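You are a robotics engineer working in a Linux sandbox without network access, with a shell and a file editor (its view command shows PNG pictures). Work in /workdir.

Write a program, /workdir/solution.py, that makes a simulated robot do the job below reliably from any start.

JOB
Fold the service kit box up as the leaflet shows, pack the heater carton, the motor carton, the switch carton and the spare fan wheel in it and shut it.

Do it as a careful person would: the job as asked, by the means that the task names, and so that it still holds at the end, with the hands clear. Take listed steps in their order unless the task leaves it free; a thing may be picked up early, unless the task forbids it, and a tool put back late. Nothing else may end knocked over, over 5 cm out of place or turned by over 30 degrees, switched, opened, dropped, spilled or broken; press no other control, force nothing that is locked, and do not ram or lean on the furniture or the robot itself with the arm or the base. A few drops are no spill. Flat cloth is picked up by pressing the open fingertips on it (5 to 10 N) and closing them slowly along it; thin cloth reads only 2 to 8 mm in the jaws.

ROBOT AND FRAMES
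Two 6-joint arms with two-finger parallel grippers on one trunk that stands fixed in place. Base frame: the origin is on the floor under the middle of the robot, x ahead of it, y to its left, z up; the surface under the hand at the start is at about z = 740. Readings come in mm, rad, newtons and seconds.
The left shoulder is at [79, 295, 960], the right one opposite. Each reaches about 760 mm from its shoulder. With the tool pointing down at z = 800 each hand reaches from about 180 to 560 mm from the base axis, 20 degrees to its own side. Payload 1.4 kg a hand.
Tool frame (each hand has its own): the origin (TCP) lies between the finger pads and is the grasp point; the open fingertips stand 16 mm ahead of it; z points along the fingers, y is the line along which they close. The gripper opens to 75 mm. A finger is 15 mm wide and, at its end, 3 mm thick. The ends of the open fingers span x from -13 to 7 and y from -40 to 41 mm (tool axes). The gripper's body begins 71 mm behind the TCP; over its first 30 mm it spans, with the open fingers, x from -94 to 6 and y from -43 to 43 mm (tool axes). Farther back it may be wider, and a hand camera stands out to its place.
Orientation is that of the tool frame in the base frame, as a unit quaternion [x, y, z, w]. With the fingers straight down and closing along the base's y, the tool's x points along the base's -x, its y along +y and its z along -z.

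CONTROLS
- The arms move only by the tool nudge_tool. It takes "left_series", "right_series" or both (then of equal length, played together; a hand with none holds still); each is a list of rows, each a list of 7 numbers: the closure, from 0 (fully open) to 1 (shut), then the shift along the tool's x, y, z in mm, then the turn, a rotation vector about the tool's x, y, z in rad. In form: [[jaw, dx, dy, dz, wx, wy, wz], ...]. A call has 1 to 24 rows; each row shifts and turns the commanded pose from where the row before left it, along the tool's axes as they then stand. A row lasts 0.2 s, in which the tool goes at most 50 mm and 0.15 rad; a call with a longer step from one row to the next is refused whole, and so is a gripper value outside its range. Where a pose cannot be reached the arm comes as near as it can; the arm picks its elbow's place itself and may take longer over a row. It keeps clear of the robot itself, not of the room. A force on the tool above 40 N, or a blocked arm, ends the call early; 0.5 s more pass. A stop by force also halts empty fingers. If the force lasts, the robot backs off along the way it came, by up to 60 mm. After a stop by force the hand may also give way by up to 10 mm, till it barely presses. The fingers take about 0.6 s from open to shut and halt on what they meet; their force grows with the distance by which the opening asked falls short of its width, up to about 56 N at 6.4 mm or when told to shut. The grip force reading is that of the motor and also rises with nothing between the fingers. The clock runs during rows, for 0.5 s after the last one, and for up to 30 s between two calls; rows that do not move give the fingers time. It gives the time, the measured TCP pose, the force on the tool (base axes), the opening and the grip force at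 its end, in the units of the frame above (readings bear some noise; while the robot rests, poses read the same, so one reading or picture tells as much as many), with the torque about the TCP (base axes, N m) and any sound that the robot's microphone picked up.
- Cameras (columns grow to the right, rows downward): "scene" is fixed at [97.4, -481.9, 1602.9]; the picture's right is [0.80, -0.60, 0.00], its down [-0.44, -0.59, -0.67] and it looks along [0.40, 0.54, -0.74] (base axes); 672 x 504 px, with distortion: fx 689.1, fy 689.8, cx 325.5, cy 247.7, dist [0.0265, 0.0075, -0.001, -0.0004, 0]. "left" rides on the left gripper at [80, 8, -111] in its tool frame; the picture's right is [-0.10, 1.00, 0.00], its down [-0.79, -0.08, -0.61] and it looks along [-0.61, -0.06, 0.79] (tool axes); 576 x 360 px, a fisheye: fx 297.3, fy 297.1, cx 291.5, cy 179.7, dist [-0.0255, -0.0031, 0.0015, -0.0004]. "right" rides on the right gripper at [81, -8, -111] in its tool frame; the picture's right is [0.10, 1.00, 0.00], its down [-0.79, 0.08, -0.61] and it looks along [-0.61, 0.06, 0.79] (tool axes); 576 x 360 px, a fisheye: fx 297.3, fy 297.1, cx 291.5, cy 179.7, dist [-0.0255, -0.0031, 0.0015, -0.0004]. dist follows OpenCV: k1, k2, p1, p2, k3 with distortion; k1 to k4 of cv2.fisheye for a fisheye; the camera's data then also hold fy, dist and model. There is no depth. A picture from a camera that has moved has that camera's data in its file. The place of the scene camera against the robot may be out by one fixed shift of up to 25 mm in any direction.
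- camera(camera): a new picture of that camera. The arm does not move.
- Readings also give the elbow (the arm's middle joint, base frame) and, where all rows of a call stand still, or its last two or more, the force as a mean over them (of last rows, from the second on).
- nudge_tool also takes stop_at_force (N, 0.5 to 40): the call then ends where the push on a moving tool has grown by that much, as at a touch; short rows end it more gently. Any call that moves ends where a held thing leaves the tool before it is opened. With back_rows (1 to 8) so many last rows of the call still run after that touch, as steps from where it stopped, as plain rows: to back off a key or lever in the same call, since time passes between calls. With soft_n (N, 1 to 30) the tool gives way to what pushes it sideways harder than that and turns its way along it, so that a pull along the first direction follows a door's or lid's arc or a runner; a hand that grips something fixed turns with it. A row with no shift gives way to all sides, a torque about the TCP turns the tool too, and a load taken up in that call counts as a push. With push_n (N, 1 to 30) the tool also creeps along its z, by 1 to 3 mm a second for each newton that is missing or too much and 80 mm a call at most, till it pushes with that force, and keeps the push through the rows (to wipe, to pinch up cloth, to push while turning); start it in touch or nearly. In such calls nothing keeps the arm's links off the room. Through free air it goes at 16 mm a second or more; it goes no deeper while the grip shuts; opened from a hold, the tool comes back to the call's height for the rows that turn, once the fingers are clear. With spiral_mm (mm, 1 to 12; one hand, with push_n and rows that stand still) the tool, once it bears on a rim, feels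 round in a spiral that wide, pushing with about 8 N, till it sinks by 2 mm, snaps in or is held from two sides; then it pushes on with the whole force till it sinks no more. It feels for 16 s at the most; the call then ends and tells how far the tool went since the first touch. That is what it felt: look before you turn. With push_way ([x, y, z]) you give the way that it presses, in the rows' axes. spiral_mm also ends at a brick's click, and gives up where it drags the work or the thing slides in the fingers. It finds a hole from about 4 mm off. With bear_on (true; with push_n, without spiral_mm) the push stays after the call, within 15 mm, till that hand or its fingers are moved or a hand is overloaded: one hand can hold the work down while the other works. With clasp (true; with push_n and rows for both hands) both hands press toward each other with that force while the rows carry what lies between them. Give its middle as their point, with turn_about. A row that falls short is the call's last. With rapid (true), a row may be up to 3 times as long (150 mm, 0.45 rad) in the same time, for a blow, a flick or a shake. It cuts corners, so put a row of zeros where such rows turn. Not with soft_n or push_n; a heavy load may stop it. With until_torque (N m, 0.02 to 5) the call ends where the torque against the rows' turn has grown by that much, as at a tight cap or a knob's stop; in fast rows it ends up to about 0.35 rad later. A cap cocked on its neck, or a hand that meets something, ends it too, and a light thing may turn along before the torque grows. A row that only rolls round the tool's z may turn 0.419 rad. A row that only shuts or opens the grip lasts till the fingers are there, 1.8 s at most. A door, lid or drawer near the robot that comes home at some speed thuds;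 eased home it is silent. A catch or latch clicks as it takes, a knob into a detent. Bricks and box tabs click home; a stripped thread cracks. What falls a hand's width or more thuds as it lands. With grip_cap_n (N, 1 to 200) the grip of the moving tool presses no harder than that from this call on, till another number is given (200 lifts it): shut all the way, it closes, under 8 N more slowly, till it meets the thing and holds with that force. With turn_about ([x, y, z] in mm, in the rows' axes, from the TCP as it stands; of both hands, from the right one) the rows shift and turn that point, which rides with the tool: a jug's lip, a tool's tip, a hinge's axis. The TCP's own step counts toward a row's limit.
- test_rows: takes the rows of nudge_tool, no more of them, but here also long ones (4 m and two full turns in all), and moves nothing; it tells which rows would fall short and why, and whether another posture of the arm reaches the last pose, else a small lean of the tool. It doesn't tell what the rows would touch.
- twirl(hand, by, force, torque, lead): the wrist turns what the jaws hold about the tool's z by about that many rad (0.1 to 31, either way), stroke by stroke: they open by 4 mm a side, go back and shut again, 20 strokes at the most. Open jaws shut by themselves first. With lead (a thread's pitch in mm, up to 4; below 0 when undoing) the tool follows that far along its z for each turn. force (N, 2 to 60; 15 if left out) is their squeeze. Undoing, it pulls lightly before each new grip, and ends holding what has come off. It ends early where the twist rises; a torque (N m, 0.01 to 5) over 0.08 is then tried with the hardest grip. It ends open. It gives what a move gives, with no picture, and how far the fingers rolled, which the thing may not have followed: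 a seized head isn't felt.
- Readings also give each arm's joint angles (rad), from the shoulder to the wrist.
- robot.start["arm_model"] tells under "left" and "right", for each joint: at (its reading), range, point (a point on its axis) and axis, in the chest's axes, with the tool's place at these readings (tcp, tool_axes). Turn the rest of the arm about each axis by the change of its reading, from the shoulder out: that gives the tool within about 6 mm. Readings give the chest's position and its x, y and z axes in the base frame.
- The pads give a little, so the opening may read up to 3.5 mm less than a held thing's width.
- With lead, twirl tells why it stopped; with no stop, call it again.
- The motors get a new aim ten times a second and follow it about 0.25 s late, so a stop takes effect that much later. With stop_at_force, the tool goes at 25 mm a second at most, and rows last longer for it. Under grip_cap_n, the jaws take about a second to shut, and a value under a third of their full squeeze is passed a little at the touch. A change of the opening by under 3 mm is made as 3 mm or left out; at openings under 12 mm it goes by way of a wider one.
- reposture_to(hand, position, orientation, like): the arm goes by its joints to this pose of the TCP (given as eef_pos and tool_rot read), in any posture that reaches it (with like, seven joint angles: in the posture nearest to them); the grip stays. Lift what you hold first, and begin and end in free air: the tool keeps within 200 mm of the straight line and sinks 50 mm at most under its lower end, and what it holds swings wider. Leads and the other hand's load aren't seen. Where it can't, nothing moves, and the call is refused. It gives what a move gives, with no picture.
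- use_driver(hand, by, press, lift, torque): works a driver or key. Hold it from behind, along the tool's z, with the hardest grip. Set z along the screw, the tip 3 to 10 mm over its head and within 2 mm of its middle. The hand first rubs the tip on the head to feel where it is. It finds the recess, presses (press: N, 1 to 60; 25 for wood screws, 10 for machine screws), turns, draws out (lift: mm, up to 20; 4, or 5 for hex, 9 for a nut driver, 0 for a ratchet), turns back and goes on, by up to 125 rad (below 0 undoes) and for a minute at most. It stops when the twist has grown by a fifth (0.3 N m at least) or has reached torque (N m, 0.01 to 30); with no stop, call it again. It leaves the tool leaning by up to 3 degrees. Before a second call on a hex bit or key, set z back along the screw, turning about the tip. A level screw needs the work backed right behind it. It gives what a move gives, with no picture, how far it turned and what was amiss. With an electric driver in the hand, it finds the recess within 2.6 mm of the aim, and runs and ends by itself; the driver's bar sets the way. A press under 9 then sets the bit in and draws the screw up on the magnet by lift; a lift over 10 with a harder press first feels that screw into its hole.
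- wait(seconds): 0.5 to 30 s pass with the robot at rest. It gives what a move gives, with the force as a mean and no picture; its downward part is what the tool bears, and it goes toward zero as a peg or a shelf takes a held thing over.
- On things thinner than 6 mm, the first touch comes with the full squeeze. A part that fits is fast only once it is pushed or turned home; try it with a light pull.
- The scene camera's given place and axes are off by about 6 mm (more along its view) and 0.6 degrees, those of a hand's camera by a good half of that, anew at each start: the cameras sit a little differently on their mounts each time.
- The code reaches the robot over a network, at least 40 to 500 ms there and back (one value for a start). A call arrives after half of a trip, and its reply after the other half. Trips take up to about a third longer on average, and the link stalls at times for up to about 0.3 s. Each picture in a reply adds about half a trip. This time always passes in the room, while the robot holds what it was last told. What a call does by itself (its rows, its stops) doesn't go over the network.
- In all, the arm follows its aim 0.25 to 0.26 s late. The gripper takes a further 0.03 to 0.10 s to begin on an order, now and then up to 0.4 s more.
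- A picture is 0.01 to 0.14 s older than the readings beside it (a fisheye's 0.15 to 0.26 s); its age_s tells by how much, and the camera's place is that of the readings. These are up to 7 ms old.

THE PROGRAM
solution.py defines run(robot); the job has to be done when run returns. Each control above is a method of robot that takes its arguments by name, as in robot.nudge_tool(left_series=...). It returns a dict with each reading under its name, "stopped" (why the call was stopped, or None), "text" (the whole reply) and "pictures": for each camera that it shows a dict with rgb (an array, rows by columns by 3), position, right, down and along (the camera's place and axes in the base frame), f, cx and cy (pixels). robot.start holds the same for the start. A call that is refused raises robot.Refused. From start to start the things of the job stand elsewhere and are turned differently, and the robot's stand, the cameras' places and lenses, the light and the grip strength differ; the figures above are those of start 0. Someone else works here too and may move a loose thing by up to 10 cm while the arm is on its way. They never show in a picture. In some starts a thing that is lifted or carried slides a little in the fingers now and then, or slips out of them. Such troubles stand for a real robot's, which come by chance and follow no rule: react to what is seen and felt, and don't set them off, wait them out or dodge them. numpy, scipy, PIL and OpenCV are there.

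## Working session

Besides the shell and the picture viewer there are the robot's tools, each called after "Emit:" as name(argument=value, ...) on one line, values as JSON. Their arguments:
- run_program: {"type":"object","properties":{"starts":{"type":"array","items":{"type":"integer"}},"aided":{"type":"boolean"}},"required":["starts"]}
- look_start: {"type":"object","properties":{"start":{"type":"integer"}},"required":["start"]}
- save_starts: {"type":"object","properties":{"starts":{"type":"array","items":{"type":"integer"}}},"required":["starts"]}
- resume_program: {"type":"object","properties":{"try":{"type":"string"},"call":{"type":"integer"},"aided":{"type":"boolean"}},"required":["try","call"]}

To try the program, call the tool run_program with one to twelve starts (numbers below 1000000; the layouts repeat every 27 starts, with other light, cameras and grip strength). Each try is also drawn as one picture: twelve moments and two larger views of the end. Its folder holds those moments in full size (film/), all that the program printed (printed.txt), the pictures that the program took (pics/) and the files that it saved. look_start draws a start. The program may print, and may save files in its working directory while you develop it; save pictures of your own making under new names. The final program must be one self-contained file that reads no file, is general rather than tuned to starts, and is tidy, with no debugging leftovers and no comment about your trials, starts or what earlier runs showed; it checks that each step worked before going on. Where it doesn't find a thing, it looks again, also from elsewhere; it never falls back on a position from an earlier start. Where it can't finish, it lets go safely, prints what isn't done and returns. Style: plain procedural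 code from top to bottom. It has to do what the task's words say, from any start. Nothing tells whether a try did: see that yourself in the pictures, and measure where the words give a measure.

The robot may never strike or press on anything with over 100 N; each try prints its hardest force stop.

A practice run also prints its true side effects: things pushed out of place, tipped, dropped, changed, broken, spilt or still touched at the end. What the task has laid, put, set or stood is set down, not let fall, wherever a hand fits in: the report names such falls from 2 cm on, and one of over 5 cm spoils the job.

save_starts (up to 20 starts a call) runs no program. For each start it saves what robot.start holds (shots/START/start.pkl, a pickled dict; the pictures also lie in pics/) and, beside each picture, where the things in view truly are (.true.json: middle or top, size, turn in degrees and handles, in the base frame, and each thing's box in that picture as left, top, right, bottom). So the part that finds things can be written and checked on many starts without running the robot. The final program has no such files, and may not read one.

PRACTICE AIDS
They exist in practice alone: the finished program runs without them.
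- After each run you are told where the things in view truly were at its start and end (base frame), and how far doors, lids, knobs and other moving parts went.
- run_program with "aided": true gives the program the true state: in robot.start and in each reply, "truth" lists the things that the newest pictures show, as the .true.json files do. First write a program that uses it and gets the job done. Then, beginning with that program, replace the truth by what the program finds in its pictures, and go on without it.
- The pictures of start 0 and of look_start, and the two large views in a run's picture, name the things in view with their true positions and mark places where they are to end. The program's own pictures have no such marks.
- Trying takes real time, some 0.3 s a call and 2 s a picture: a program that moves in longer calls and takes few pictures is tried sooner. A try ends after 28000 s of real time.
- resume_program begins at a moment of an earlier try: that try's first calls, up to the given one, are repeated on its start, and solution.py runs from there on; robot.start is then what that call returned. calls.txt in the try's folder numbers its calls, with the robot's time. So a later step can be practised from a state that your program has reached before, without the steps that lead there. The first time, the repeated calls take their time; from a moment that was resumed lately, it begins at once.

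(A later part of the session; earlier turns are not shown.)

```bash
cd /workdir; cat src/e_fold.py
```

```text
# ---------------------------------------------------------------- trying, checking and trying again

def withdraw(hand):
    """Let go of whatever the hand holds or presses and go home."""
    if S.carried and S.carried[0] == hand:
        set_down(hand)
    if np.linalg.norm(S.aim[hand].p - home(hand).p) > 1:
        here = actual(hand)._replace(width=opening(hand) + 20 * (opening(hand) > 2))
        go(hand, [here, here, eased(hand, clear_of(here, 55, 25), .08)], step=12)
        go_home(hand)


def back_off():
    for hand in 2 * sorted(HANDS, key=lambda hand: -actual(hand).p[2]):
        try:
            withdraw(hand)
        except Trouble as trouble:
            print(f'The {hand} hand is hindered: {trouble}')


def insist(task, done, act, tries=4, anyway=False):
    """Act until the task is seen to be done, and with `anyway` at least once. `act` is told how often it was tried."""
    for tried in range(tries):
        if not anyway and done():
            return
        try:
            act(tried)
            anyway = False
        except Trouble as trouble:
            print(f'Could not {task} this time: {trouble}')
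            back_off()
            if S.sightings:
                review(PANELS)
    if not done():
        raise GiveUp(task)


def work_on_box(task, done, act, tries=4, anyway=False, end=0):
    """Insist on a task at the working place. After a miss, an `end` of the box is brought toward easy reach."""
    def attempt(tried):
        if S.place is not None:
            centre_box(np.add(S.place, (14 * end * (tried > 0), 0, 0)), 9 if tried else 24)
        act(tried)

    insist(task, done, attempt, tries, anyway)


def fold_to(name, least, how, wanted=0):
    """Work on a panel until it stays at `least`; one try is made in any case if it falls short of `wanted`."""
    work_on_box(f'fold the {name}', lambda: S.angles[name] >= least, lambda tried: how(name, tried),
                anyway=S.angles[name] < wanted, end=np.sign(PANELS[name].hinge[0]))


# ---------------------------------------------------------------- holding the blank down and moving it

def hold_aim(hand, spot, shape, press=None, lift=0):
    p = in_box([*spot, CARD], np.eye(3)).p
    R = pointing(hand, p, *shape)
    return Aim(p + UP * (lift + 4 * np.hypot(*R[:2, 2])), R, 0, press and press * unit(.2 * R[:, 2] - UP))


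def swept(option):
    aims = [clear_of(aim) for aim in option.aims] + [aim for aim in option.aims if aim.force is not None]
    return np.vstack([arm_balls(option.hand, *command(option.hand, aim)) for aim in aims])


def with_hold(options, spots, skip=0):
    """Choose one of the options, and press the blank down with the other hand where it is not in the way."""
    lying = [name for name, (R, _) in folded(S.angles).items() if R[2, 2] > cos(12)]
    shapes = list(itertools.product((10, 25, 40), (-40, -20, 0, 20, 40), (0, -55, 55, -105, 105)))
    holds, pairs = {}, []
    for hand in {other(work.hand) for work in options[:30]}:
        found = ranked(((hand, [hold_aim(hand, spot, shape, lift=75), hold_aim(hand, spot, shape, 20)],
                         (shape[0] + abs(shape[1])) / 900 + rank / 200, (spot, shape))
                        for rank, spot in enumerate(spots) for shape in shapes), lying, gap=8)
        holds[hand] = [(hold, swept(hold._replace(aims=hold.aims[1:]))) for hold in found]
    for work in options[:30]:
        balls, scored = swept(work), []
        for hold, held in holds[other(work.hand)]:
            gap = min(70, apart(balls, held))
            score = min(work.score, hold.score, (gap - 15) / 100) + .2 * (work.score + hold.score + gap / 300)
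            scored.append((score, hold, work))
        pairs += sorted(scored, key=lambda pair: -pair[0])[:1]
    pairs.sort(key=lambda pair: -pair[0])
    playable = list(itertools.islice((pair[1:] for pair in pairs[:15] if passable(*pair[1:])), skip + 1))
    if not playable:
        raise Trouble('the two arms do not get there together')
    hold, work = playable[-1]
    travel(hold.hand, hold.aims[0])
    go(hold.hand, [hold_aim(hold.hand, *hold.shape, lift=12)])
    go(hold.hand, [hold_aim(hold.hand, *hold.shape), hold.aims[1]], step=5)
    return work


def finish(hand, unsure=()):
    """Take the working hand and then the holding hand away, and see how the box stands."""
    go_home(hand)
    holder = other(hand)
    if S.aim[holder].force is not None:
        go(holder, [clear_of(S.aim[holder]), clear_of(S.aim[holder], 75)], step=15)
    review(unsure)


def upright(name, lean, flip):
    """Fingers down and closing across the hinge of a panel, leaning along that hinge."""
    return turn(PANELS[name].out, lean) @ frame(-UP, flip * hinge_axis(name))


def on_hinge(name, offset):
    return PANELS[name].hinge + offset * abs(hinge_axis(name))


def wall_aim(pose, angle, name, offset, R, width, lift=0):
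    """Fingers astride a side; they go deeper while it is still free to lean out and slip from them."""
    p = on_hinge(name, offset) + 30 * cos(angle) * PANELS[name].out + UP * (lift + (30 if S.latched else 18))
    return in_box(p, R, width, pose=pose)


def offset_to(goal):
    return np.r_[goal[:2] - S.pose[:2], wrap(goal[2] - S.pose[2])]


def shift_box(goal, tried):
    """Take the box by a standing side and slide it to the goal, or as far toward it as the arm allows."""
    walls, width = [name for name in SIDES if S.angles[name] > 45], 32 if S.latched else 56
    shapes = [(name, offset, upright(name, lean, flip), abs(lean) / 300) for name in walls
              for offset in (-20, 20) for lean in (-20, 0, 20) for flip in (1, -1)]

    def plan(share, name, *grip):
        start = wall_aim(S.pose, S.angles[name], name, *grip, width)
        end = wall_aim(S.pose + share * offset_to(goal), 90, name, *grip, width, 3)
        return [clear_of(start, back=65), start, end, clear_of(end, back=65)]

    _, hand, aims, (share, *grip) = choose(ranked(
        (hand, plan(share, *shape[:3]), shape[3] + (1 - share) / 2, (share, *shape[:3]))
        for hand in HANDS for shape in shapes for share in (1, .6, .3)), tried // 2)
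    travel(hand, aims[0])
    look(hand)
    aims, way = plan(share, *grip), share * offset_to(goal)
    go(hand, aims[:2], step=12)
    set_jaws(hand, 0, grip_cap_n=200)
    if not 1 < opening(hand) < 8:
        raise Trouble('the side is not between the fingers')
    go(hand, [wall_aim(S.pose + way * k, 90, *grip, 0, 3) for k in np.linspace(0, 1, 5)[1:]], step=12, spin=.08)
    end = aims[2]._replace(width=0)
    go(hand, [end._replace(p=end.p + (end.p - actual(hand).p) * (.8, .8, 0))])
    S.pose = S.pose + way
    set_jaws(hand, width)
    go(hand, aims[3:], step=12)
    finish(hand, walls)


# Where both arms reach the box well: how far ahead, how far away from the lid hand, and how far the lid is turned to it.
FOLDING, TIPPING, SHUTTING = (400, 35, 82), (408, 30, 82), (400, 45, 92)


def work_pose(place):
    return np.multiply(place, (1., S.mirror, -S.mirror))


def centre_box(place, tolerance):
    goal, tolerances = work_pose(place), itertools.count(tolerance, 3)
    insist('bring the box in front of the robot', lambda: abs(offset_to(goal) * (1, 1, 3)).max() < next(tolerances),
           lambda tried: shift_box(goal, tried), 6)


def work_at(place, tolerance):
    S.place = place
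    centre_box(place, tolerance)


# ---------------------------------------------------------------- raising a panel from the table

def scoop_aim(name, offset, R, inside, tilt, span, press=0, lift=0, width=None, share=0):
    """One fingertip on the card, `inside` from the crease, the other `span` farther out; tilted about the first."""
    out, T = PANELS[name].out, turn(hinge_axis(name), tilt)
    inner = on_hinge(name, offset) + UP * (CARD / 2 + lift + 6 * abs(R[2, 0])) - out * inside
    R = T @ R
    force = press * unit(.45 * R[:, 2] * (tilt > 10) - UP) if press else None
    return in_box(inner + T @ out * span / 2, R, span if width is None else width, force, inner + T @ out * span * share)


def scoop_options(name, offsets, hands, tilts=(48, 42, 36)):
    length, candidates = PANELS[name].length, []
    for hand, offset, lean, flip, tilt in itertools.product(hands, offsets, range(-30, 31, 6), (1, -1), tilts):
        shape = name, offset, upright(name, lean, flip)
        aims = [scoop_aim(*shape, 10, 0, length + 17, lift=70), scoop_aim(*shape, 0, -3, length, 20),
                scoop_aim(*shape, 0, tilt, length, 16)]
        candidates.append((hand, aims, abs(lean) / 400 + (48 - tilt) / 120, (shape, tilt)))
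    return ranked(candidates, [name], depth=41, gap=6)


def ratchet(option, goal, strokes=8):
    """Pinch a panel between its crease and its edge and tilt it up, stroke by stroke, until it stays at `goal`."""
    hand, (shape, tilt) = option.hand, option.shape
    name, length = shape[0], PANELS[shape[0]].length

    def aim(*place, **more):
        return scoop_aim(*shape, *place, **more)

    travel(hand, option.aims[0])
    look(hand)
    go(hand, [aim(10, 0, length + 17, lift=20)], step=15)
    for _ in range(strokes):
        angle = max(0, S.angles[name])
        if angle >= goal:
            break
        span = length * cos(angle + 3) + CARD * sin(angle)
        go(hand, [aim(8, -3, span + 17, lift=8), aim(8, -3, span + 17), aim(8, -3, span + 17, 20, share=.35)], step=5)
        if angle < 10:
            width = length - 6
            go(hand, [aim(8 - 2 * k, -3, length + 8 - 2 * k, 20, width=length + 9 - 3 * k, share=.35)
                      for k in range(5)], step=2, grip_cap_n=200)
        else:
            width = 0
            go(hand, [aim(2, -3, span + 2, 19, width=0, share=.2)] * 6, step=4, grip_cap_n=15)
            span = opening(hand)
        go(hand, [aim(0, angle, span, press, width=width) for angle, press in ((6, 20), (.55 * tilt, 19), (tilt, 16))],
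           step=4, spin=.045)
        span = opening(hand)
        wide = min(length + 17, span + 45)
        go(hand, [aim(0, tilt - 20, span, 8, width=width), aim(0, tilt - 20, span, 2, width=span + 4),
                  aim(5, tilt - 22, wide, lift=6), aim(8, 0, wide, lift=14)], step=8, spin=.07)
        S.angles[name] = angle + 12
        look(hand, [name])
    go(hand, [clear_of(S.aim[hand], 65)], step=15)
    finish(hand, [name])


# ---------------------------------------------------------------- pushing a raised panel over

def crease_torque(name, angle):
    """What it takes to bend a crease that far, in N mm."""
    length = np.ptp(PANELS[name].outline @ hinge_axis(name)[:2])
    return 2.3 * length * np.radians(min(angle, .35 * angle + 10.4))


def push_aim(name, angles, spot, R, push=0, gap=0, fingers=SHUT_FINGERS):
    """Shut fingers against the outer face of a panel, with their tips at the blank's point `spot`."""
    axes, shift = folded(bent(angles))[name]
    points = np.array([*spot[:2], 0]) + fingers @ R.T @ axes
    points = points[outside(points[:, :2], PANELS[name].outline) < .5]
    touch = points[points[:, 2].argmax()]
    p = np.maximum(shift + axes @ [*spot[:2], -touch[2] - gap], (-np.inf, -np.inf, CARD))
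    return in_box(p, R, 0, axes[:, 2] * push if push else None, shift + axes @ [*touch[:2], 0])


def one_finger(R, direction):
    """The shut fingers' surface without the back of the finger that lies toward `direction`."""
    keep = SHUT_FINGERS[:, 1] * (R[:, 1] @ direction) < 0
    return SHUT_FINGERS * np.c_[np.ones(len(keep)), keep, np.ones(len(keep))]


def push_shapes(spot, facing, weight):
    """Ways for either hand to point down at a spot: hand, tool axes, penalty. Tool x should lie toward `facing`."""
    p = in_box(spot, np.eye(3)).p
    for hand, lean, side, roll in itertools.product(HANDS, (0, 12, 24), (-15, 0, 15), (0, -50, 50, -100, 100)):
        R = to_box(Aim(p, pointing(hand, p, lean, side, roll))).R
        yield hand, R, (lean + abs(side)) / 200 + weight * (1 - R[:, 0] @ facing)


def push(plan, shapes, spots, tried, unsure, steady=False, **clearance):
    """Hold the blank at one of `spots` and play a plan, which gives the ways in, along and out for a shape."""
    def outline(shape):
        way_in, arc, way_out = plan(*shape)
        return [*way_in[:2], arc[0], arc[len(arc) * 5 // 9], arc[-1], way_out[0]]

    options = ranked(((hand, outline(shape), penalty, shape) for hand, shape, penalty in shapes), **clearance)
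    _, hand, aims, shape = with_hold(options, spots, tried)
    travel(hand, aims[0])
    look(hand)
    way_in, arc, way_out = plan(*shape)
    go(hand, way_in, step=12)
    lead = 0
    for first in range(0, len(arc), 2):
        lead = follow(hand, arc[first:first + 2], lead * steady, step=8, spin=.08)
    follow(hand, arc[-1:], lead * steady, step=8)
    go(hand, way_out, step=12)
    finish(hand, unsure)


def crease_side(name, tried):
    """Push a side far over, so that it springs back to nearly upright."""
    panel, far = PANELS[name], 132
    radius = panel.length - 16

    def plan(offset, R, weight):
        def aim(angle, *load):
            return push_aim(name, {name: angle}, on_hinge(name, offset) + panel.out * radius, R, *load)

        start = S.angles[name]
        arc = [aim(angle, .6 * crease_torque(name, angle) / np.interp(angle, [90, 115], [panel.length, radius])
                   * min(1, (angle - start) / (.35 * angle + 10.4)))
               for angle in np.linspace(start, far, int((far - start) / 12) + 2)]
        press = aim(150, 1)._replace(force=box_frame()[1] @ (-.2 * panel.out - UP) * weight)
        way_out = [press] * 6 + [aim(132, 4), aim(110, 1.5, 2), aim(88, 0, 12), clear_of(aim(88, 0, 12), 60)]
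        return [clear_of(aim(start, 0, 12), 70), aim(start, 0, 12)], arc, way_out

    shapes = [(hand, (offset, R, weight), penalty + (22 - weight) / 50) for offset in (-35, 0, 35) for weight in (22, 17)
              for hand, R, penalty in push_shapes(on_hinge(name, offset), -panel.out, .1)]
    across = -panel.out[0]
    spots = [(45 * across, 0), (45 * across, 45), (45 * across, -45), (30 * across, 93), (30 * across, -93)]
    push(plan, shapes, spots, tried, [name], steady=True)


def nudge_side(name, tried):
    """Stand a side upright again after the work on its ears has let it sag."""
    spot = on_hinge(name, -35) + PANELS[name].out * 32

    def plan(R):
        start, end = (push_aim(name, {name: angle}, spot, R, 0, 12) for angle in (S.angles[name], 78))
        return [clear_of(start, 70), start], [push_aim(name, {name: 92}, spot, R, 3)], [end, clear_of(end, 70)]

    shapes = [(hand, (R,), penalty) for hand, R, penalty in push_shapes(spot, UP, 0)]
    push(plan, shapes, [(0, 25), (-30, 25), (30, 25), (0, 60), (0, 93)], 0, [name])


def fold_ear(name, tried, far=145):
    """Swing an ear round, well past the right angle."""
    panel = PANELS[name]
    side = panel.parent

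    def plan(R):
        def aim(angle, *load):
            give = np.interp(angle, [0, 30, 90, 150], [0, 6, 0, -6]) * (S.angles['front'] < 60)
            return push_aim(name, {name: angle, side: S.angles[side] + give}, panel.hinge + panel.out * 42, R, *load)

        start = S.angles[name]
        arc = [aim(angle, crease_torque(name, angle) / 42) for angle in np.linspace(start, far, int((far - start) / 15) + 2)]
        way_out = [aim(far - 25), aim(far - 50, 0, 2), aim(80, 0, 8)]
        return [clear_of(aim(start, 0, 10), 75), aim(start, 0, 10)], arc, way_out + [clear_of(way_out[-1], 70)]

    corner = np.sign(panel.hinge) * (86.5, 65.5, 0)
    shapes = [(hand, (R,), penalty) for hand, R, penalty in push_shapes(corner, -np.sign(corner) * (.2, 1, 0), .15)]
    away = -panel.out[1]
    spots = [(0, 35 * away), (45, 35 * away), (-45, 35 * away), (0, 0)]
    if away > 0 or S.angles['front'] < 20:
        spots.insert(0, (0, 93 * away))
    push(plan, shapes, spots, tried, [name, side])


def iron_wing(name, tried):
    """Lay a wing flat on the lid, so that it springs back to just over upright and slips into the tray."""
    panel, far = PANELS[name], 178
    axis = hinge_axis(name)

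    def plan(offset, side, roll, most):
        start = S.angles[name]

        def aim(angle, load=0, gap=0, back=0):
            lean = np.interp(angle, [70, 110, 150], [-5, most / 3, most] if abs(roll) < 50 else [10, .6 * most, most])
            R = turn(axis, lean) @ turn(panel.out, side) @ turn(UP, roll) @ frame(-UP, panel.out)
            radius = np.interp(angle, [70, 150, 178], [15, 17, 23])
            force = (crease_torque(name, angle) / np.interp(angle, [140, 165], [panel.length, radius])
                     * min(1, (angle - start) / (.4 * angle + 8.4)))
            return push_aim(name, {name: angle, 'back': back, 'lid': 0}, on_hinge(name, offset) + panel.out * radius,
                            R, force * load, gap)

        first, last = aim(start, 0, 12, S.angles['back']), aim(95, 0, 14, 8)
        return ([clear_of(first, 65), first, aim(start, back=S.angles['back'] / 2), aim(start)],
                [aim(angle, 1) for angle in np.linspace(start, far, 9)],
                [aim(155, .5), aim(135, .3, 1), aim(115, .1, 4), last, clear_of(last, 60)])

    rolls = [(roll, most, abs(roll) / 300 + (32 - most) / 150) for roll in (-30, 0, 30) for most in (32, 24)]
    rolls += [(roll, most, .03 + (50 - most) / 150) for roll in (-105, -90, 90, 105) for most in (50, 44)]
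    shapes = [(S.lid_hand, (offset, side, roll, most), abs(side) / 200 + penalty)
              for offset in (0, 14) for side in (-20, -10, 0, 10, 20) for roll, most, penalty in rolls]
    push(plan, shapes, TRAY_SPOTS, tried, [name, 'flap'], ignore=(name, 'lid'), gap=5)


TRAY_SPOTS = [(0, -35), (-40, -35), (40, -35)]


# ---------------------------------------------------------------- the front wall

SQUEEZES = 6, 6, 5, 4, 3, 7, 3, 0, 5, 0
ROLL_X = 58  # where along the wall the fingers work, so that the gripper's body comes to lie over the other tab


# Angles of the front wall, its top strip and the inner wall; the fingertip's reach along the inner wall; the tilt of
# the hand; its force inward and downward; and how far outside the front wall the other fingertip is, once it is open.
RAISE_WAY = ((15, 7, 43, 29, 45, 1.4, -.7), (35, 10, 50, 24, 45, 2.9, .3), (55, 11, 52, 22, 45, 3.4, 1.8),
             (68, 11, 52, 24, 45, 2.6, 2.7, 8))
OVER_WAY = ((83, 9, 48, 37, 45, 3, 1.7, 0), (84, 11, 64, 37, 33, 2.2, 2.5, 0), (85, 12, 80, 36, 20, 1.4, 4.5, 0))
PRESS_WAY = ((86, 10, 92, 36, 12, 1, 8, 1), (87, 10, 98, 36, 8, 0, 14, 1), (88, 10, 104, 36, 4, 0, 20, 2),
             (89, 12, 111, 37, 0, 0, 23, 2), (89, 14, 118, 37, 0, 0, 26, 2))


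def roll_aim(R0, front, top, inner, reach, tilt, inward=0, down=0, gap=None):
    T, width = turn(EX, tilt), 0
    p = to_box(push_aim('inner', {'front': front, 'top': top, 'inner': inner}, (ROLL_X, -125 - reach), T @ R0,
                        fingers=SHUT_FINGERS if gap is None else one_finger(R0, -EY))).p
    if gap is not None:
        normal = np.array([0, sin(front), cos(front)])
        width = ((p - PANELS['front'].hinge) @ normal + CARD / 2 + gap) / (T @ EY @ normal)
    return in_box(p - T @ EY * width / 2, T @ R0, width, inward * EY - down * UP, p)


def tip_inner_wall(hand, R0, lead, shift):
    """Press the inner wall down over the ears. They bar its way unless the front wall is just short of upright."""
    def aim(way):
        aim = roll_aim(R0, *way)
        return aim._replace(p=aim.p + box_frame()[1] @ EY * shift)

    lead = trace(hand, [aim(way) for way in OVER_WAY for _ in range(2)], lead, step=6, spin=.08)
    for way in PRESS_WAY:
        lead = follow(hand, [aim(way)] * 4, lead * (1, 1, 0), step=4, spin=.06)
        if actual(hand).p[2] < TABLE + 34:
            return True
    return False


def heel_aim(lean, height, width, press=0):
    """Fingers astride the doubled wall, leaning so far that the heel of the gripper bears on its top."""
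    R, p = upright('inner', lean, -1), np.array([ROLL_X, -65, height])
    return in_box(p, R, width, -UP * press if press else None, p + R @ [-90, 0, -87])


def roll_front_wall(tried):
    """Stand the front wall up, roll its inner half over the ears and press until the tabs click into the slots."""
    hand, R0 = other(S.lid_hand), upright('inner', 16, -1)

    def plan():
        front, top, inner = (S.angles[name] for name in ('front', 'top', 'inner'))
        if front + top + inner > 135:
            astride = roll_aim(R0, front, top, inner, 26, 45, gap=10)
            return [clear_of(astride, 20, 55), clear_of(astride, 8, 10), astride]
        touch = roll_aim(R0, front, top, inner, np.interp(front, [0, 40], [34, 22]), 45)
        start = in_box(to_box(touch).p - 18 * EY, to_box(touch).R, 0)
        return [clear_of(start, 60), start, touch] + [roll_aim(R0, *way) for way in RAISE_WAY if way[0] > front + 8]

    outline = plan()[:2] + [roll_aim(R0, *way) for way in (RAISE_WAY[2], OVER_WAY[0], PRESS_WAY[-1])]
    with_hold([Option(.2, hand, outline + [heel_aim(27, 17, 13, 27)], None)],
              [(0, 25), (0, 10), (-30, 25), (30, 25), (-30, 45), (0, 45)])
    travel(hand, outline[0])
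    look(hand)
    go(hand, plan()[:2], step=8)
    lead = trace(hand, plan()[2:], gain=.7, step=6, spin=.08, grip_cap_n=200)
    S.angles.update(front=50, top=12, inner=50)  # where the wall springs back to if it does not lock
    if not any(tip_inner_wall(hand, R0, lead / 2, shift) for shift in (0, -3.5, 3.5, -7)):
        raise Trouble('the inner wall does not give way')
    go(hand, [roll_aim(R0, 90, 25, 133, 38, 0, 0, 6, 1)._replace(width=0)] * 7, step=4, spin=.06)
    S.angles.update(top=40, inner=70)
    if not 5 < opening(hand) < 20:
        raise Trouble('the inner wall did not come down')
    go(hand, [heel_aim(16, 22, 13)] * 3 + [heel_aim(27, 22, 13)] * 3, step=4, spin=.06)
    S.clicked = False
    for press in (14, 26):
        go(hand, [heel_aim(27, 17, 13, press)] * 5, step=4, spin=.06)
    for squeeze in SQUEEZES:  # a squeeze brings the tabs over their slots, and they drop in as it ends
        S.latched = S.clicked
        for width in (8 if S.latched else squeeze, 13):
            go(hand, [heel_aim(27, 17, width, 27)] * 5, step=4, spin=.06)
        if S.latched:
            break
    S.latched = S.clicked
    go(hand, [heel_aim(27, 23, 13), heel_aim(27, 23, 30), eased(hand, clear_of(heel_aim(16, 23, 30), 55, 15), .08)], step=8)
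    S.angles.update(LOCKED if S.latched else {})
    finish(hand, ['front', 'top', 'inner'] + SIDES + FRONT_EARS)


# ---------------------------------------------------------------- the back wall

def tip_aim(offset, R0, angle, width, press=0):
    """The fingers round the front wall of the tray, which is tipped by `angle` about the back wall's crease."""
    T, crease = turn(EX, -angle), on_hinge('back', offset)
    return in_box(crease + T @ [0, -134.5, 24], T @ R0, width, -UP * press if press else None, crease)


def crease_back_wall(tried):
    """Fold the back wall by tipping the tray up onto it and down again, with the table holding the lid."""
    shapes = [(offset, upright('inner', lean, flip), abs(lean) / 500)
              for offset in (0, -45, 45) for lean in range(-32, 33, 8) for flip in (1, -1)]
    candidates = [(S.lid_hand, [clear_of(tip_aim(offset, R0, 0, 36), back=60), tip_aim(offset, R0, 0, 36),
                                tip_aim(offset, R0, 45, 9, 8), tip_aim(offset, R0, 88, 9, 8)],
                   penalty + abs(offset) / 1000, (offset, R0)) for offset, R0, penalty in shapes]
    _, hand, aims, grip = choose(ranked(candidates, ['front', 'top', 'inner'] + FRONT_EARS, gap=6), tried)
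    travel(hand, aims[0])
    look(hand)
    go(hand, [tip_aim(*grip, 0, 36)], step=12)
    set_jaws(hand, 0, 6, grip_cap_n=22)
    if not 5 < opening(hand) < 16:
        raise Trouble('the front wall is not between the fingers')
    go(hand, [tip_aim(*grip, angle, 0, min(8, angle / 4)) for angle in (*range(11, 89, 11), 88)], step=12, spin=.09)
    go(hand, [tip_aim(*grip, angle, 0, 3) for angle in (*range(77, -1, -11), 0)], step=12, spin=.09)
    go(hand, [tip_aim(*grip, 0, width) for width in (0, 20, 36)] + [clear_of(tip_aim(*grip, 0, 36), back=60)], step=12)
    S.angles['back'] = 35
    finish(hand, ['back'])


def flatten_lid(tried):
    """Press the lid down onto the table again, where its wings and its flap can be pinched up."""
    def plan(R):
        def aim(back, press=0, lift=0):
            axes, shift = folded(bent({'back': back, 'lid': 0}))['lid']
            return in_box(shift + axes @ [0, 140, CARD + lift], R, 0, -axes[:, 2] * press if press else None)

        start = S.angles['back']
        arc = [aim(start * k, press) for k, press in ((.7, 2), (.4, 4), (.1, 6), (0, 14))]
        return [clear_of(aim(start, 0, 15), 70), aim(start, 0, 15)], arc, [aim(0), clear_of(aim(0), 80)]

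    shapes = [(hand, (R,), penalty) for hand, R, penalty in push_shapes(np.array([0, 140, 0]), UP, 0)
              if hand == S.lid_hand]
    push(plan, shapes, TRAY_SPOTS, tried, ['back'], ignore=('lid', 'back'), gap=8)
```

```bash
cd /workdir; cat src/f_pack.py; cat dev/lg.sh dev/sum.sh dev/ed.py; cat /tmp/x1.py
```

```text
# ---------------------------------------------------------------- moving the parts

def grips(name):
    """Ways to take a part: height of the TCP over its foot and tool axes in its frame, width, penalty."""
    length, width, height = S.sizes[name]
    for heading in range(0, 360, 30 if name == WHEEL else 180 if length > 60 else 90):
        lengthwise = heading % 180 == 90
        for pitch in range(-60, 61, 15):
            R = turn(UP, heading) @ turn(EY, pitch) @ frame(-UP, EX)
            lowest = min((R @ [x, 0, TIP])[2] for x in (-7, 5))
            yield (max(.35 * height - 2, 4) - lowest, R), length if lengthwise else width, abs(pitch) / 300 + .03 * lengthwise


def grip_aim(pose, grip, width):
    R = turn(UP, pose[3]) @ grip[1]
    return Aim(pose[:3] + UP * grip[0] + TIP * R[:, 2], R, min(75, width))


def carry_options(name, goals, packing=False):
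    """`goals` are poses with a penalty each. In the tray there is room for the fingers only along its y."""
    pose, candidates = S.parts[name], []
    for hand, (grip, width, penalty) in itertools.product(HANDS, grips(name)):
        take = grip_aim(pose, grip, width + (12 if in_tray(pose[None, :3]) else 30))
        if freedom(hand, take) > .06 and card_gap(hand_points(*take[:3])) > 0:
            for goal, cost in goals:
                put = grip_aim(goal, grip, width + (6 if packing else 20))
                if not packing or abs(to_box(put).R[1, 1]) > .9:
                    candidates.append((hand, [clear_of(take, 45, 35), take, clear_of(put, 80), put], penalty + cost,
                                       (grip, width, goal)))
    return ranked(candidates, list(PARTS) * packing + [name, 'floor'], gap=1 if packing else None)


def set_down(hand):
    """Lower what the hand carries until it rests on what is below, and let go."""
    here, held = actual(hand), S.carried[1]
    S.carried = None
    if opening(hand) > 10:
        drop = (here.p + held @ here.R.T)[:, 2].min() - TABLE
        go(hand, [clear_of(here, -drop)], step=6)
        set_jaws(hand, opening(hand) + 10)


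def take_up(name, option):
    """Close in on a part, looking at it on the way, and grip it gently."""
    hand, grip, take, lead = option.hand, option.shape[0], option.aims[1], 0
    travel(hand, option.aims[0])
    for up, back, allowed in ((18, 14, 20), (0, 0, 8)):
        if not see_part(name, [snap(hand)]):
            raise Trouble(f'the {name} is no longer there')
        planned, take = take, grip_aim(S.parts[name], grip, take.width)
        if np.linalg.norm(take.p - planned.p) > allowed or freedom(hand, take) < 0:
            raise Trouble(f'the {name} has been moved')
        lead = follow(hand, [clear_of(take, up, back)], lead, step=10)
    set_jaws(hand, 0, 6, grip_cap_n=12)
    S.carried = hand, (part_points(name, S.parts.pop(name)) - take.p) @ take.R


def carry(name, option, packing=False):
    hand, (grip, width, goal) = option.hand, option.shape

    def check_grip():
        if abs(opening(hand) - width + 1.5) > 6:
            raise Trouble(f'the {name} is not in the fingers')

    take_up(name, option)
    check_grip()
    go(hand, [clear_of(actual(hand), 25, 10, 0)], step=10)
    check_grip()
    put = grip_aim(goal, grip, 0)
    travel(hand, clear_of(put, 62 if packing else 25, width=None), step=20)
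    check_grip()
    if packing:
        held = actual(hand).p - put.p + goal[:3]
        merit, seen, _ = sight_part(name, [snap(hand)], held[2])
        slide = (seen[:3] - held) * (merit > .3) if merit else 0
        put = put._replace(p=put.p - np.clip(slide, -15, 15))
    trace(hand, [clear_of(put, height) for height in (45, 15, 0)[not packing:]], step=8)
    check_grip()
    S.carried, S.parts[name] = None, goal
    set_jaws(hand, width + (6 if packing else 20))
    go(hand, [clear_of(S.aim[hand], 10, 15), clear_of(S.aim[hand], 55, 25)], step=10)
    see_part(name, [snap(hand)])
    finish(hand)


def rake(name, tried):
    """Draw a part nearer that is beyond the grip's reach, with the shut fingers hooked over its far edge."""
    def plan(hand, lean, roll):
        pose, half = S.parts[name], np.array(S.sizes[name]) / 2
        out = unit((pose[:3] - shoulder(hand)) * (1, 1, 0))
        edge = pose[:3] + out / abs(out @ turn(UP, pose[3]) / half).max() + UP * 2 * half[2]
        hook = Aim(edge + 9 * out - UP, pointing(hand, edge, lean, 0, roll), 0, -3 * UP)
        drawn = hook._replace(p=hook.p - 80 * out)
        return [clear_of(hook, 50, 35, 75), clear_of(hook, 16), hook, drawn, clear_of(drawn, 50)]

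    shapes = itertools.product(HANDS, range(35, 71, 5), (90, -90))
    _, hand, aims, shape = choose(ranked(((shape[0], plan(*shape), shape[1] / 300, shape) for shape in shapes),
                                         [name], gap=10), tried // 2)
    travel(hand, aims[0])
    before = S.parts[name]
    if not see_part(name, [snap(hand)]) or np.linalg.norm((S.parts[name] - before)[:2]) > 30:
        raise Trouble(f'the {name} has been moved')
    aims = plan(*shape)
    lead = trace(hand, [aims[0]._replace(width=0), aims[1]], step=10)
    follow(hand, aims[2:], lead * (1, 1, 0), step=6)
    S.parts[name][:2] += (aims[3].p - aims[2].p)[:2]
    go(hand, [clear_of(aims[4], back=35, width=75)])
    see_part(name, [snap(hand)])
    finish(hand)


def gap_to_blank(points):
    """Distance on the table from all that the flat blank covers on its way to the working place."""
    way = offset_to(work_pose(FOLDING))
    gaps = []
    for share in np.linspace(0, 1, 6):
        origin, axes = box_frame(S.pose + way * share)
        gaps += [outside(((points - origin) @ axes)[:, :2], panel.outline).min() for panel in PANELS.values()]
    return min(gaps)


def park(name, tried):
    """Set a part down on a free piece of the table beside the box, where it is easy to take again."""
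    goals = []
    for x, y, heading in itertools.product(range(380, 601, 55), range(-450, 451, 50), range(0, 180, 45)):
        goal = np.array([x, y, TABLE, heading])
        points = part_points(name, goal)
        if abs(y) > 200 and table_is_free(points) and part_gap(points, [name]) > 38 and gap_to_blank(points) > 55:
            cost = np.linalg.norm(goal[:2] - S.parts[name][:2]) / 3000 + abs(wrap(heading, 180)) / 900 + abs(x - 470) / 1500
            goals += [(goal, cost), (goal + (0, 0, 0, 180), cost)]
    options = carry_options(name, sorted(goals, key=lambda goal: goal[1])[:80])
    if not options and S.parts[name][0] > 560:
        rake(name, tried)
    else:
        carry(name, choose(options, tried // 2))


def handle(task, name, done, act):
    """Work on a part until the task is done, and look for it whenever it is lost from sight."""
    insist(task, lambda: name in S.parts and done(part_points(name, S.parts[name])),
           lambda tried: act(name, tried) if name in S.parts else find_part(name), 9)


def clear_table():
    for name in PARTS:
        handle(f'move the {name} out of the way', name, lambda points: gap_to_blank(points) > 40, park)


def in_tray(points, margin=0):
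    """Whether points lie within the tray, clear of where the wings and the flap come down."""
    origin, axes = box_frame()
    x, y, _ = ((points - origin) @ axes).T
    return S.latched and abs(x).max() < 78 - margin and -50 + margin < y.min() and y.max() < 64 - margin


def free_places(name):
    """Poses on the tray's floor with room for a part and for the fingertips beside it, the best first."""
    length, width, _ = S.sizes[name]
    places = []
    for x, y, heading in itertools.product(range(-60, 61, 4), range(-32, 49, 4), (0, 90)):
        pose = np.r_[in_box([x, y, CARD], np.eye(3)).p, S.pose[2] - 90 + heading]
        points, span = part_points(name, pose), (length if heading else width) / 2 + 7
        fingers = [in_box([x + along, y + across, 15], np.eye(3)).p for along in (-8, 8) for across in (-span, span)]
        gap = part_gap(np.vstack([points, fingers]), [name])
        if in_tray(points, 6) and gap > 1 and span < 38:
            away = np.subtract((x, y, heading), PARTS[name].place) * (1, 1, .3)
            places.append((np.linalg.norm(away) - 2.5 * min(gap, 7), pose))
    return [pose for _, pose in sorted(places, key=lambda place: place[0])]


def pack(name, tried):
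    """Carry a part into the tray, or, if no grip suits both places, to where it can be gripped anew."""
    for place in free_places(name)[:12:3]:
        goals = [(place + (0, 0, 0, more), 0) for more in range(0, 360, 30 if name == WHEEL else 180)]
        options = carry_options(name, goals, packing=True)
        if options and options[0].score > -.1:
            return carry(name, choose(options), packing=True)
    park(name, tried)


# ---------------------------------------------------------------- shutting the lid

def leaning(lean, side):
    """Fingers down, closing along the box's y, and leaning toward the lid."""
    return turn(EX, lean) @ turn(EY, side) @ frame(-UP, EX)


def fork_aim(side, width):
    """Open fingers astride the front wall: they keep the tray from sliding and tipping."""
    return in_box([0, -64.5, 38], leaning(30, side), width)


def horn_aim(side, y, height, push=0):
    """Shut fingers as a shoehorn that bends the flap in and leads it past the front wall."""
    R = leaning(24, side)
    p = np.array([0, y - 2.5, height - (SHUT_FINGERS @ R[2]).min()])
    return in_box(p, R, 0, EY * push if push else None, p + [0, -3, 18])


def flap_aim(R0, back, lid, flap, width):
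    axes, shift = folded(bent({'back': back, 'lid': lid, 'flap': flap}))['flap']
    return in_box(shift + axes @ [0, 268, CARD / 2], axes @ turn(EX, -90) @ R0, width)


def lid_aim(side, back, lid, lean, reach=50, load=1, more=0, gap=0, stop=0):
    """One fingertip on the lid, `reach` from its crease; the other finger behind the back wall."""
    R, across = leaning(-lean, side), turn(EX, -lean) @ EY
    push = load * (380 * np.radians(lid - .6 * max(0, lid - 25) + 7) + more) / reach + .01
    p, _, _, force, _ = to_box(push_aim('lid', {'back': back, 'lid': lid}, (0, 118 + reach), R, push, gap,
                                        one_finger(R, across)))
    behind = np.array([0, sin(back), -cos(back)])
    width = np.clip((2.5 - (p - PANELS['back'].hinge) @ behind) / (across @ behind), 45, 72)
    return in_box(p + across * width / 2, R, width, force - EY * stop, p + across * width * stop / (push + stop))


def lift_lid(tried):
    """Lift the lid by its flap, so that it stays off the table and a finger gets under it."""
    def plan(R0):
        start = flap_aim(R0, S.angles['back'], S.angles['lid'], S.angles['flap'] + 5, 40)
        return [clear_of(start, back=60), start, flap_aim(R0, 52, 16, 40, 3)]

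    _, hand, aims, R0 = choose(ranked((S.lid_hand, plan(R0), abs(lean) / 200, R0) for lean in range(-24, 25, 8)
                                      for R0 in (upright('flap', lean, 1), upright('flap', lean, -1))), tried // 2)
    travel(hand, aims[0])
    look(hand, ['flap'])
    go(hand, plan(R0)[:2], step=12)
    set_jaws(hand, 0, 5, grip_cap_n=40)
    if not 1 < opening(hand) < 8:
        raise Trouble('the flap is not between the fingers')
    go(hand, [flap_aim(R0, *angles, 0) for angles in ((15, 4, 58), (30, 9, 52), (42, 13, 46), (52, 16, 40))],
       step=12, spin=.1)
    free = flap_aim(R0, 18, 7, 52, 34)
    go(hand, [flap_aim(R0, 38, 12, 50, 0), free._replace(width=0), free, free, clear_of(free, back=60)], step=12, spin=.1)
    S.angles.update(back=20, lid=5)
    look(hand, ['back', 'flap'])


# Back wall, lid, lean of the hand and its reach along the lid, on the way over the tray.
LID_WAY = ((32, 11, 50, 105), (48, 16, 48, 85), (54, 19, 44, 50), (66, 24, 42, 50), (78, 31, 40, 50),
           (87, 40, 40, 50), (89, 52, 38, 50), (89, 61, 36, 50))
# Place and push of the shoehorn, and the lid's angle, as the flap goes in.
TUCK_WAY = ((-72, 70, 1, 65), (-60, 70, 3, 65), (-50, 70, 5, 65), (-49, 68, 5.5, 66), (-49, 57, 5.5, 73), (-49, 46, 5, 79))


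def swing_lid_over(tried):
    """Get a finger under the lid and swing it over until its flap hangs above the front wall."""
    def plan(side):
        back, lid = S.angles['back'], S.angles['lid']
        way = [lid_aim(side, max(back, angles[0]), max(lid, angles[1]), *angles[2:])
               for angles in LID_WAY if angles[0] > back + 5]
        touch = lid_aim(side, back, lid, np.interp(back + lid, [40, 90], [52, 44]),
                        np.interp(back + lid, [40, 90], [112, 70]), load=0)
        start = Aim(touch.p + box_frame()[1] @ EY * 40, touch.R, touch.width)
        return [clear_of(start, 110), start, touch] + way

    _, hand, aims, side = choose(ranked((S.lid_hand, plan(side), abs(side) / 200, side)
                                        for side in (-20, -10, 0, 10, 20)), tried // 2)
    travel(hand, aims[0])
    go(hand, aims[1:2], step=12, grip_cap_n=200)
    go(hand, aims[2:5], step=8)
    for aim in aims[5:]:
        go(hand, [aim] * 2, step=8)
    S.angles.update(back=88, lid=61)
    return side


def tuck_flap(tried):
    """Swing the lid over with one hand, while the other steadies the tray and then leads the flap in."""
    front, back = other(S.lid_hand), S.lid_hand
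    _, _, aims, side = choose(ranked(
        (front, [clear_of(fork_aim(side, 45), back=70), fork_aim(side, 45), horn_aim(side, -125, 80),
                 horn_aim(side, -49, 46, 5)], abs(side) / 200, side) for side in (-20, -10, 0, 10, 20)))
    travel(front, aims[0])
    look(front)
    go(front, [fork_aim(side, 45)], step=10)
    trace(front, [fork_aim(side, 21)] * 2, step=8)
    if S.angles['back'] + S.angles['lid'] < 18:
        lift_lid(tried)
    lid_side = swing_lid_over(tried)
    go(front, [clear_of(S.aim[front], width=30), clear_of(S.aim[front], back=25, width=30), horn_aim(side, -125, 80)], step=8)
    go(back, [lid_aim(lid_side, 88, 65, 34)] * 2, step=8)
    S.angles.update(lid=66, flap=55)
    look(front)
    lead = follow(front, [horn_aim(side, -100, 70)], gain=.7, step=8)
    for y, height, push, lid in TUCK_WAY:
        horn = horn_aim(side, y, height, push)
        move({front: [horn._replace(p=horn.p + lead)] * 2,
              back: [lid_aim(lid_side, 88, lid, 34, more=12 * (lid - 65), stop=push / 3)] * 2}, step=6)
        lead = lead + .6 * (horn.p - actual(front).p)
    move({front: [horn_aim(side, -54, 48, 2), horn_aim(side, -62, 62), horn_aim(side, -110, 80)],
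          back: [lid_aim(lid_side, 88, 80, 32, more=200)] * 3}, step=6)
    press_lid(lid_side)


def press_lid(side):
    away = lid_aim(side, 89, 90, 28, load=0, gap=30)
    go(S.lid_hand, [lid_aim(side, 89, 88, 28, more=200)] * 3, step=6)
    go(S.lid_hand, [lid_aim(side, 89, 90, 28, load=0), away, clear_of(away, 60)], step=6)
    S.angles.update(back=88, lid=90, flap=86)
    go_home(S.lid_hand)
    review(['back', 'lid'])


def shut_lid(tried):
    if S.angles['back'] + S.angles['lid'] < 155:
        return tuck_flap(tried)
    touch = lid_aim(0, S.angles['back'], S.angles['lid'], 30, load=0)
    travel(S.lid_hand, clear_of(touch, 80))
    go(S.lid_hand, [touch], step=8)
    press_lid(0)


def is_shut():
    return S.angles['back'] > 80 and S.angles['back'] + S.angles['lid'] > 172


#!/bin/bash
# lg.sh [RUN [START]] ; V=1 shows moves; A=from call, N=lines
d=$(ls -d /workdir/runs/${1:+$(printf %03d $1)}*${2:+start$2} | tail -1)
awk -v a=${A:-0} -v v=${V:-0} '{ if (match($0,/^#[0-9]+/)) n=substr($0,2,RLENGTH-1)+0; if (n<a) next; if ($0 ~ /^#[0-9]/ && $0 !~ /STOP|>>/ && (v==0 || $2 ~ /^(travel|go_home|settle)/)) next; if (v==0 && $0 ~ /SEE#/ && $0 !~ /BAD|review/) next; print }' $d/log.txt | grep -v -E "${X:-^zzz}" | sed -E 's/ o0 g4.//g; s/ \| *$//; s/np.float64//g; s/:[0-9]+</</; s/<logged//; s/<finish//; s/\.0,/,/g' | cut -c1-${W:-150} | if [ -n "$A" ]; then head -${N:-60}; else tail -${N:-60}; fi
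#!/bin/bash
cd /workdir; date; n=$(ls runs | tail -1 | cut -c1-3); for r in runs/${1:-$n}_*; do echo $r; grep -E '^(#####|===|   TROUBLE|Traceback|[A-Za-z]*Error)|STOP' $r/log.txt | grep -vE 'try 0|##### step|held thing left' | cut -c1-130; done
import glob
def sub(old,new,count=1):
    hits=[f for f in glob.glob('/workdir/src/*.py') if old in open(f).read()]
    assert len(hits)==1 and (count==0 or open(hits[0]).read().count(old)==count),(hits,old[:80])
    s=open(hits[0]).read().replace(old,new); open(hits[0],'w').write(s)
def redef(name,new):
    import re
    for f in glob.glob('/workdir/src/*.py'):
        s=open(f).read(); m=re.search(rf'^def {name}\(.*?\n(?=\n\n\S|\Z|\n\n\Z)',s,re.S|re.M)
        if m: open(f,'w').write(s[:m.start()]+(new.strip('\n')+'\n' if new else '')+s[m.end()+(0 if new else 2):]); return
    assert 0,name
def experiment():
    global SQUEEZES
    keep = SQUEEZES; SQUEEZES = ()
    roll_front_wall(0); SQUEEZES = keep; dump(f'c{H.n}'); log('retry from', H.n)
    fold_front_wall()
```

```bash
cd /workdir; ls runs | tail -22; for r in runs/09[5-9]_* runs/10[0-3]_*; do n=$(grep -c tip_inner_wall $r/log.txt); [ $n -gt 0 ] && { echo $r $n; grep tip_inner_wall $r/log.txt | tail -n +7 | head -6 | sed -E 's/tip_inner_wall:[0-9]+<roll_front_wall//' | cut -c1-130; }; done
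```

```text
088_start5
089_start5
090_start5
091_start5
092_start5
093_start5
094_start5
095_start5
096_start5
097_start0
097_start25
097_start7
097_start8
098_start0
099_start0
100_start25
101_start0
101_start25
101_start8
102_start25
102_start8
103_start25
runs/095_start5 10
#368  l:57,-55,52 e-3,5,1 F2,-1,5 o40 g0 | inner=81 NFE=90 FFE=90
#369  l:57,-56,46 e-5,4,-2 F2,1,11 o40 g2 | top=9 inner=92 NS=80 FS=80
#370  l:57,-57,40 e-5,2,-6 F0,0,16 o40 g1 | top=12 inner=102 NS=81 FS=81
#371  l:57,-54,31 e-6,3,-9 F1,1,18 o37 g1 | top=19 inner=107 NS=83 FS=83
runs/097_start7 9
#377  l:57,-55,51 e-4,4,0 F2,-2,6 o41 g0 | inner=79 FFE=98
#378  l:57,-59,41 e-6,-1,-7 F0,0,9 o38 g1 | top=11 inner=104 NS=81 NFE=90 FFE=90
#379  l:55,-54,30 e-8,1,-15 F1,0,12 o38 g0 | top=17 inner=110 NS=83
runs/101_start0 21
#406  l:58,-54,57 e-1,3,6 F1,-1,7 o41 g1 | inner=68
#407  l:57,-54,53 e-1,3,5 F1,-1,13 o38 g2 | top=11 inner=79 NS=78
#408  l:57,-54,51 e-2,4,6 F0,-2,21 o38 g1 | inner=83 FS=80
#409  l:58,-54,49 e-2,4,9 F-1,-1,26 o38 g0 | inner=88 NS=81
#410  l:58,-55,45 e-2,4,10 F-1,0,28 o35 g0 | inner=96 NS=83 NFE=98 FS=83 FFE=98
#411  l:54,-65,62 e-4,0,-8 F-1,0,-1 o39 g0 | front=81 inner=62 NS=78 NFE=87 FS=78 FFE=87
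runs/101_start8 36
#542  r:57,-55,53 e-4,8,2 F2,0,7 o41 g1 | front=81 inner=80
#543  r:56,-51,46 e-5,11,-2 F-1,2,12 o39 g4 | front=87 top=9 inner=91 NS=80 NFE=96 FFE=90
#544  r:56,-55,28 e-7,10,-17 F2,3,10 o39 g2 | front=90 top=16 inner=115 NS=84 NFE=90 FS=84
#590  r:56,-57,68 e-1,5,0 F1,0,0 o40 g0 | 
#591  r:57,-61,68 e-2,5,-1 F5,0,2 o40 g0 | 
#592  r:59,-62,57 e-1,1,-6 F-5,0,-1 o43 g0 | front=50 NFE=80
runs/102_start25 11
#480  l:57,-54,52 e-1,9,1 F3,0,6 o41 g1 | inner=82 FS=78
#481  l:56,-54,47 e-3,9,-1 F2,1,11 o38 g2 | inner=93
#482  l:56,-54,41 e-4,9,-4 F1,1,17 o38 g1 | front=91 top=12 inner=102 NS=81 NFE=91 FS=81 FFE=91
#483  l:57,-56,35 e-5,7,-5 F2,1,21 o38 g1 | top=19 inner=107 NS=83 FS=83
#484  l:50,-54,1 e-13,9,-34 F-1,4,12 o35 g6 | top=30 inner=114 NS=85 FS=85
runs/103_start25 127
#480  l:57,-54,52 e-5,6,1 F2,-1,7 o41 g1 | inner=81 FS=78
#481  l:56,-54,47 e-6,6,-1 F0,-1,11 o38 g2 | inner=93
#482  l:57,-55,41 e-8,5,-4 F-1,1,18 o38 g1 | top=13 inner=102 NS=81 FS=81
#483  l:57,-55,35 e-8,5,-5 F-3,2,19 o38 g1 | top=20 inner=107 NS=83 FS=83
#484  l:57,-51,4 e-9,9,-31 F-1,1,0 o35 g5 | top=30 inner=115 NS=85 NFE=90 FS=85 FFE=90 STOP stopped in row 7 (left hand): the held
#485  l:52,-53,1 e-14,7,-34 F0,3,14 o35 g4 r:2,48,2 e1,3,-4 F0,1,20 o0 g41 | top=28 inner=116
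```

```bash
cd /workdir; grep -n -B7 -A2 'force' runs/103_start25/log.txt | grep -v OPT | sed -E 's/tip_inner_wall:[0-9]+<roll_front_wall//' | cut -c1-170 | head -30; echo; sed -n '/^#398/,/^#425/p' runs/101_start0/log.txt | sed -E 's/tip_inner_wall:[0-9]+<roll_front_wall//' | cut -c1-130
```

```text
62-#525  l:58,-62,61 e-2,-2,-12 F-1,-2,-3 o42 g1 | 
63-#526  l:57,-62,55 e-2,-5,-11 F-2,-1,-1 o42 g1 | front=74 NFE=86 FFE=86
64-#527  l:57,-61,56 e-3,-6,-11 F-3,0,0 o42 g0 | 
65-#528  l:57,-58,52 e-4,-5,1 F1,-4,9 o39 g1 | front=80 inner=68 NFE=92 FFE=92
66-#529  l:56,-58,50 e-6,-5,2 F0,0,16 o39 g0 | inner=71 NS=82 FS=82
67-#530  l:56,-61,48 e-8,-8,3 F0,0,22 o39 g0 | front=76 top=38 inner=76 NS=85 NFE=88 FS=85 FFE=88
68-#531  l:56,-60,46 e-9,-9,6 F-2,0,27 o39 g0 | top=40 inner=78
69:#532  l:59,-62,7 e-7,-11,-28 F0,0,1 o36 g2 | front=87 top=50 inner=98 NS=88 NFE=89 FS=88 FFE=89 STOP stopped in row 3 (left hand): the force on the tool passed its lim
70:   TROUBLE stopped in row 3 (left hand): the force on the tool passed its limit at 81 N (the readings are from after the stop); the commanded pose is now the measured 
71-#533 withdraw:1088<back_off r:3,60,71 e5,2,-10 F-2,-1,-2 o0 g36 | inner=100
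72-#534 travel:529<go_home r:97,305,208 e1,-4,3 F-6,2,1 o0 g36 | 

#398 roll_front_wall:1463<logged l:61,-91,67 e1,-2,-5 F-1,-4,0 o0 g43 | front=62 top=8 inner=44
#399 roll_front_wall:1463<logged l:59,-87,64 e2,-3,-2 F3,-2,2 o33 g0 | front=72 NS=76 NFE=84
#400  l:58,-63,67 e1,-2,-3 F1,-2,0 o41 g0 | front=89 top=6 inner=41 NFE=89 FFE=89
#401  l:58,-62,67 e0,-1,-4 F0,-3,0 o41 g0 | 
#402  l:58,-58,65 e0,-2,0 F2,-3,3 o41 g0 | front=91 inner=49 NFE=93 FFE=93
#403  l:58,-57,65 e1,-1,2 F0,-3,3 o41 g0 | top=8
#404  l:58,-53,57 e0,1,4 F3,-3,5 o41 g0 | front=93 top=13 inner=62 NFE=101 FFE=102
#405  l:58,-54,57 e0,2,5 F1,-1,6 o41 g1 | 
#406  l:58,-54,57 e-1,3,6 F1,-1,7 o41 g1 | inner=68
#407  l:57,-54,53 e-1,3,5 F1,-1,13 o38 g2 | top=11 inner=79 NS=78
#408  l:57,-54,51 e-2,4,6 F0,-2,21 o38 g1 | inner=83 FS=80
#409  l:58,-54,49 e-2,4,9 F-1,-1,26 o38 g0 | inner=88 NS=81
#410  l:58,-55,45 e-2,4,10 F-1,0,28 o35 g0 | inner=96 NS=83 NFE=98 FS=83 FFE=98
#411  l:54,-65,62 e-4,0,-8 F-1,0,-1 o39 g0 | front=81 inner=62 NS=78 NFE=87 FS=78 FFE=87
#412  l:57,-66,67 e-4,0,-9 F-1,0,-2 o39 g0 | 
#413  l:59,-62,65 e-3,-1,-5 F2,-2,1 o42 g0 | 
#414  l:58,-62,65 e-3,-1,-3 F1,-2,1 o42 g0 | 
#415  l:58,-60,57 e-3,-1,-2 F5,-4,4 o42 g0 | inner=80
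#416  l:58,-60,57 e-2,-2,0 F2,-2,4 o42 g0 | 
#417  l:57,-56,53 e-3,1,2 F2,-1,6 o40 g3 | front=87 inner=84 NFE=95 FFE=94
#418  l:57,-53,48 e-4,6,0 F0,-1,11 o40 g4 | front=92 inner=86 NS=81 NFE=102 FS=81 FFE=101
#419  l:56,-54,45 e-6,9,0 F1,1,17 o39 g2 | inner=91 NS=82
#420  l:53,-58,19 e-11,8,-21 F2,2,11 o37 g1 | front=89 top=28 inner=114 NS=85 NFE=90 FS=85 FFE=90
#421 roll_front_wall:1467<logged l:54,-68,17 e-4,-7,-6 F3,-2,4 o8 g54 | top=57 inner=123 NS=88 FS=88
#422 roll_front_wall:1470<logged l:56,-67,23 e-2,-2,1 F3,-2,2 o12 g4 | top=53 inner=120
#423 roll_front_wall:1473<logged l:56,-67,22 e-2,-2,5 F3,-1,17 o12 g3 | top=55
#424 roll_front_wall:1473<logged l:58,-68,19 e0,-3,2 F2,-1,27 o12 g4 | top=69 inner=106
#425 roll_front_wall:1476<logged l:58,-70,19 e0,-5,2 F0,1,27 o10 g12 | inner=110
```

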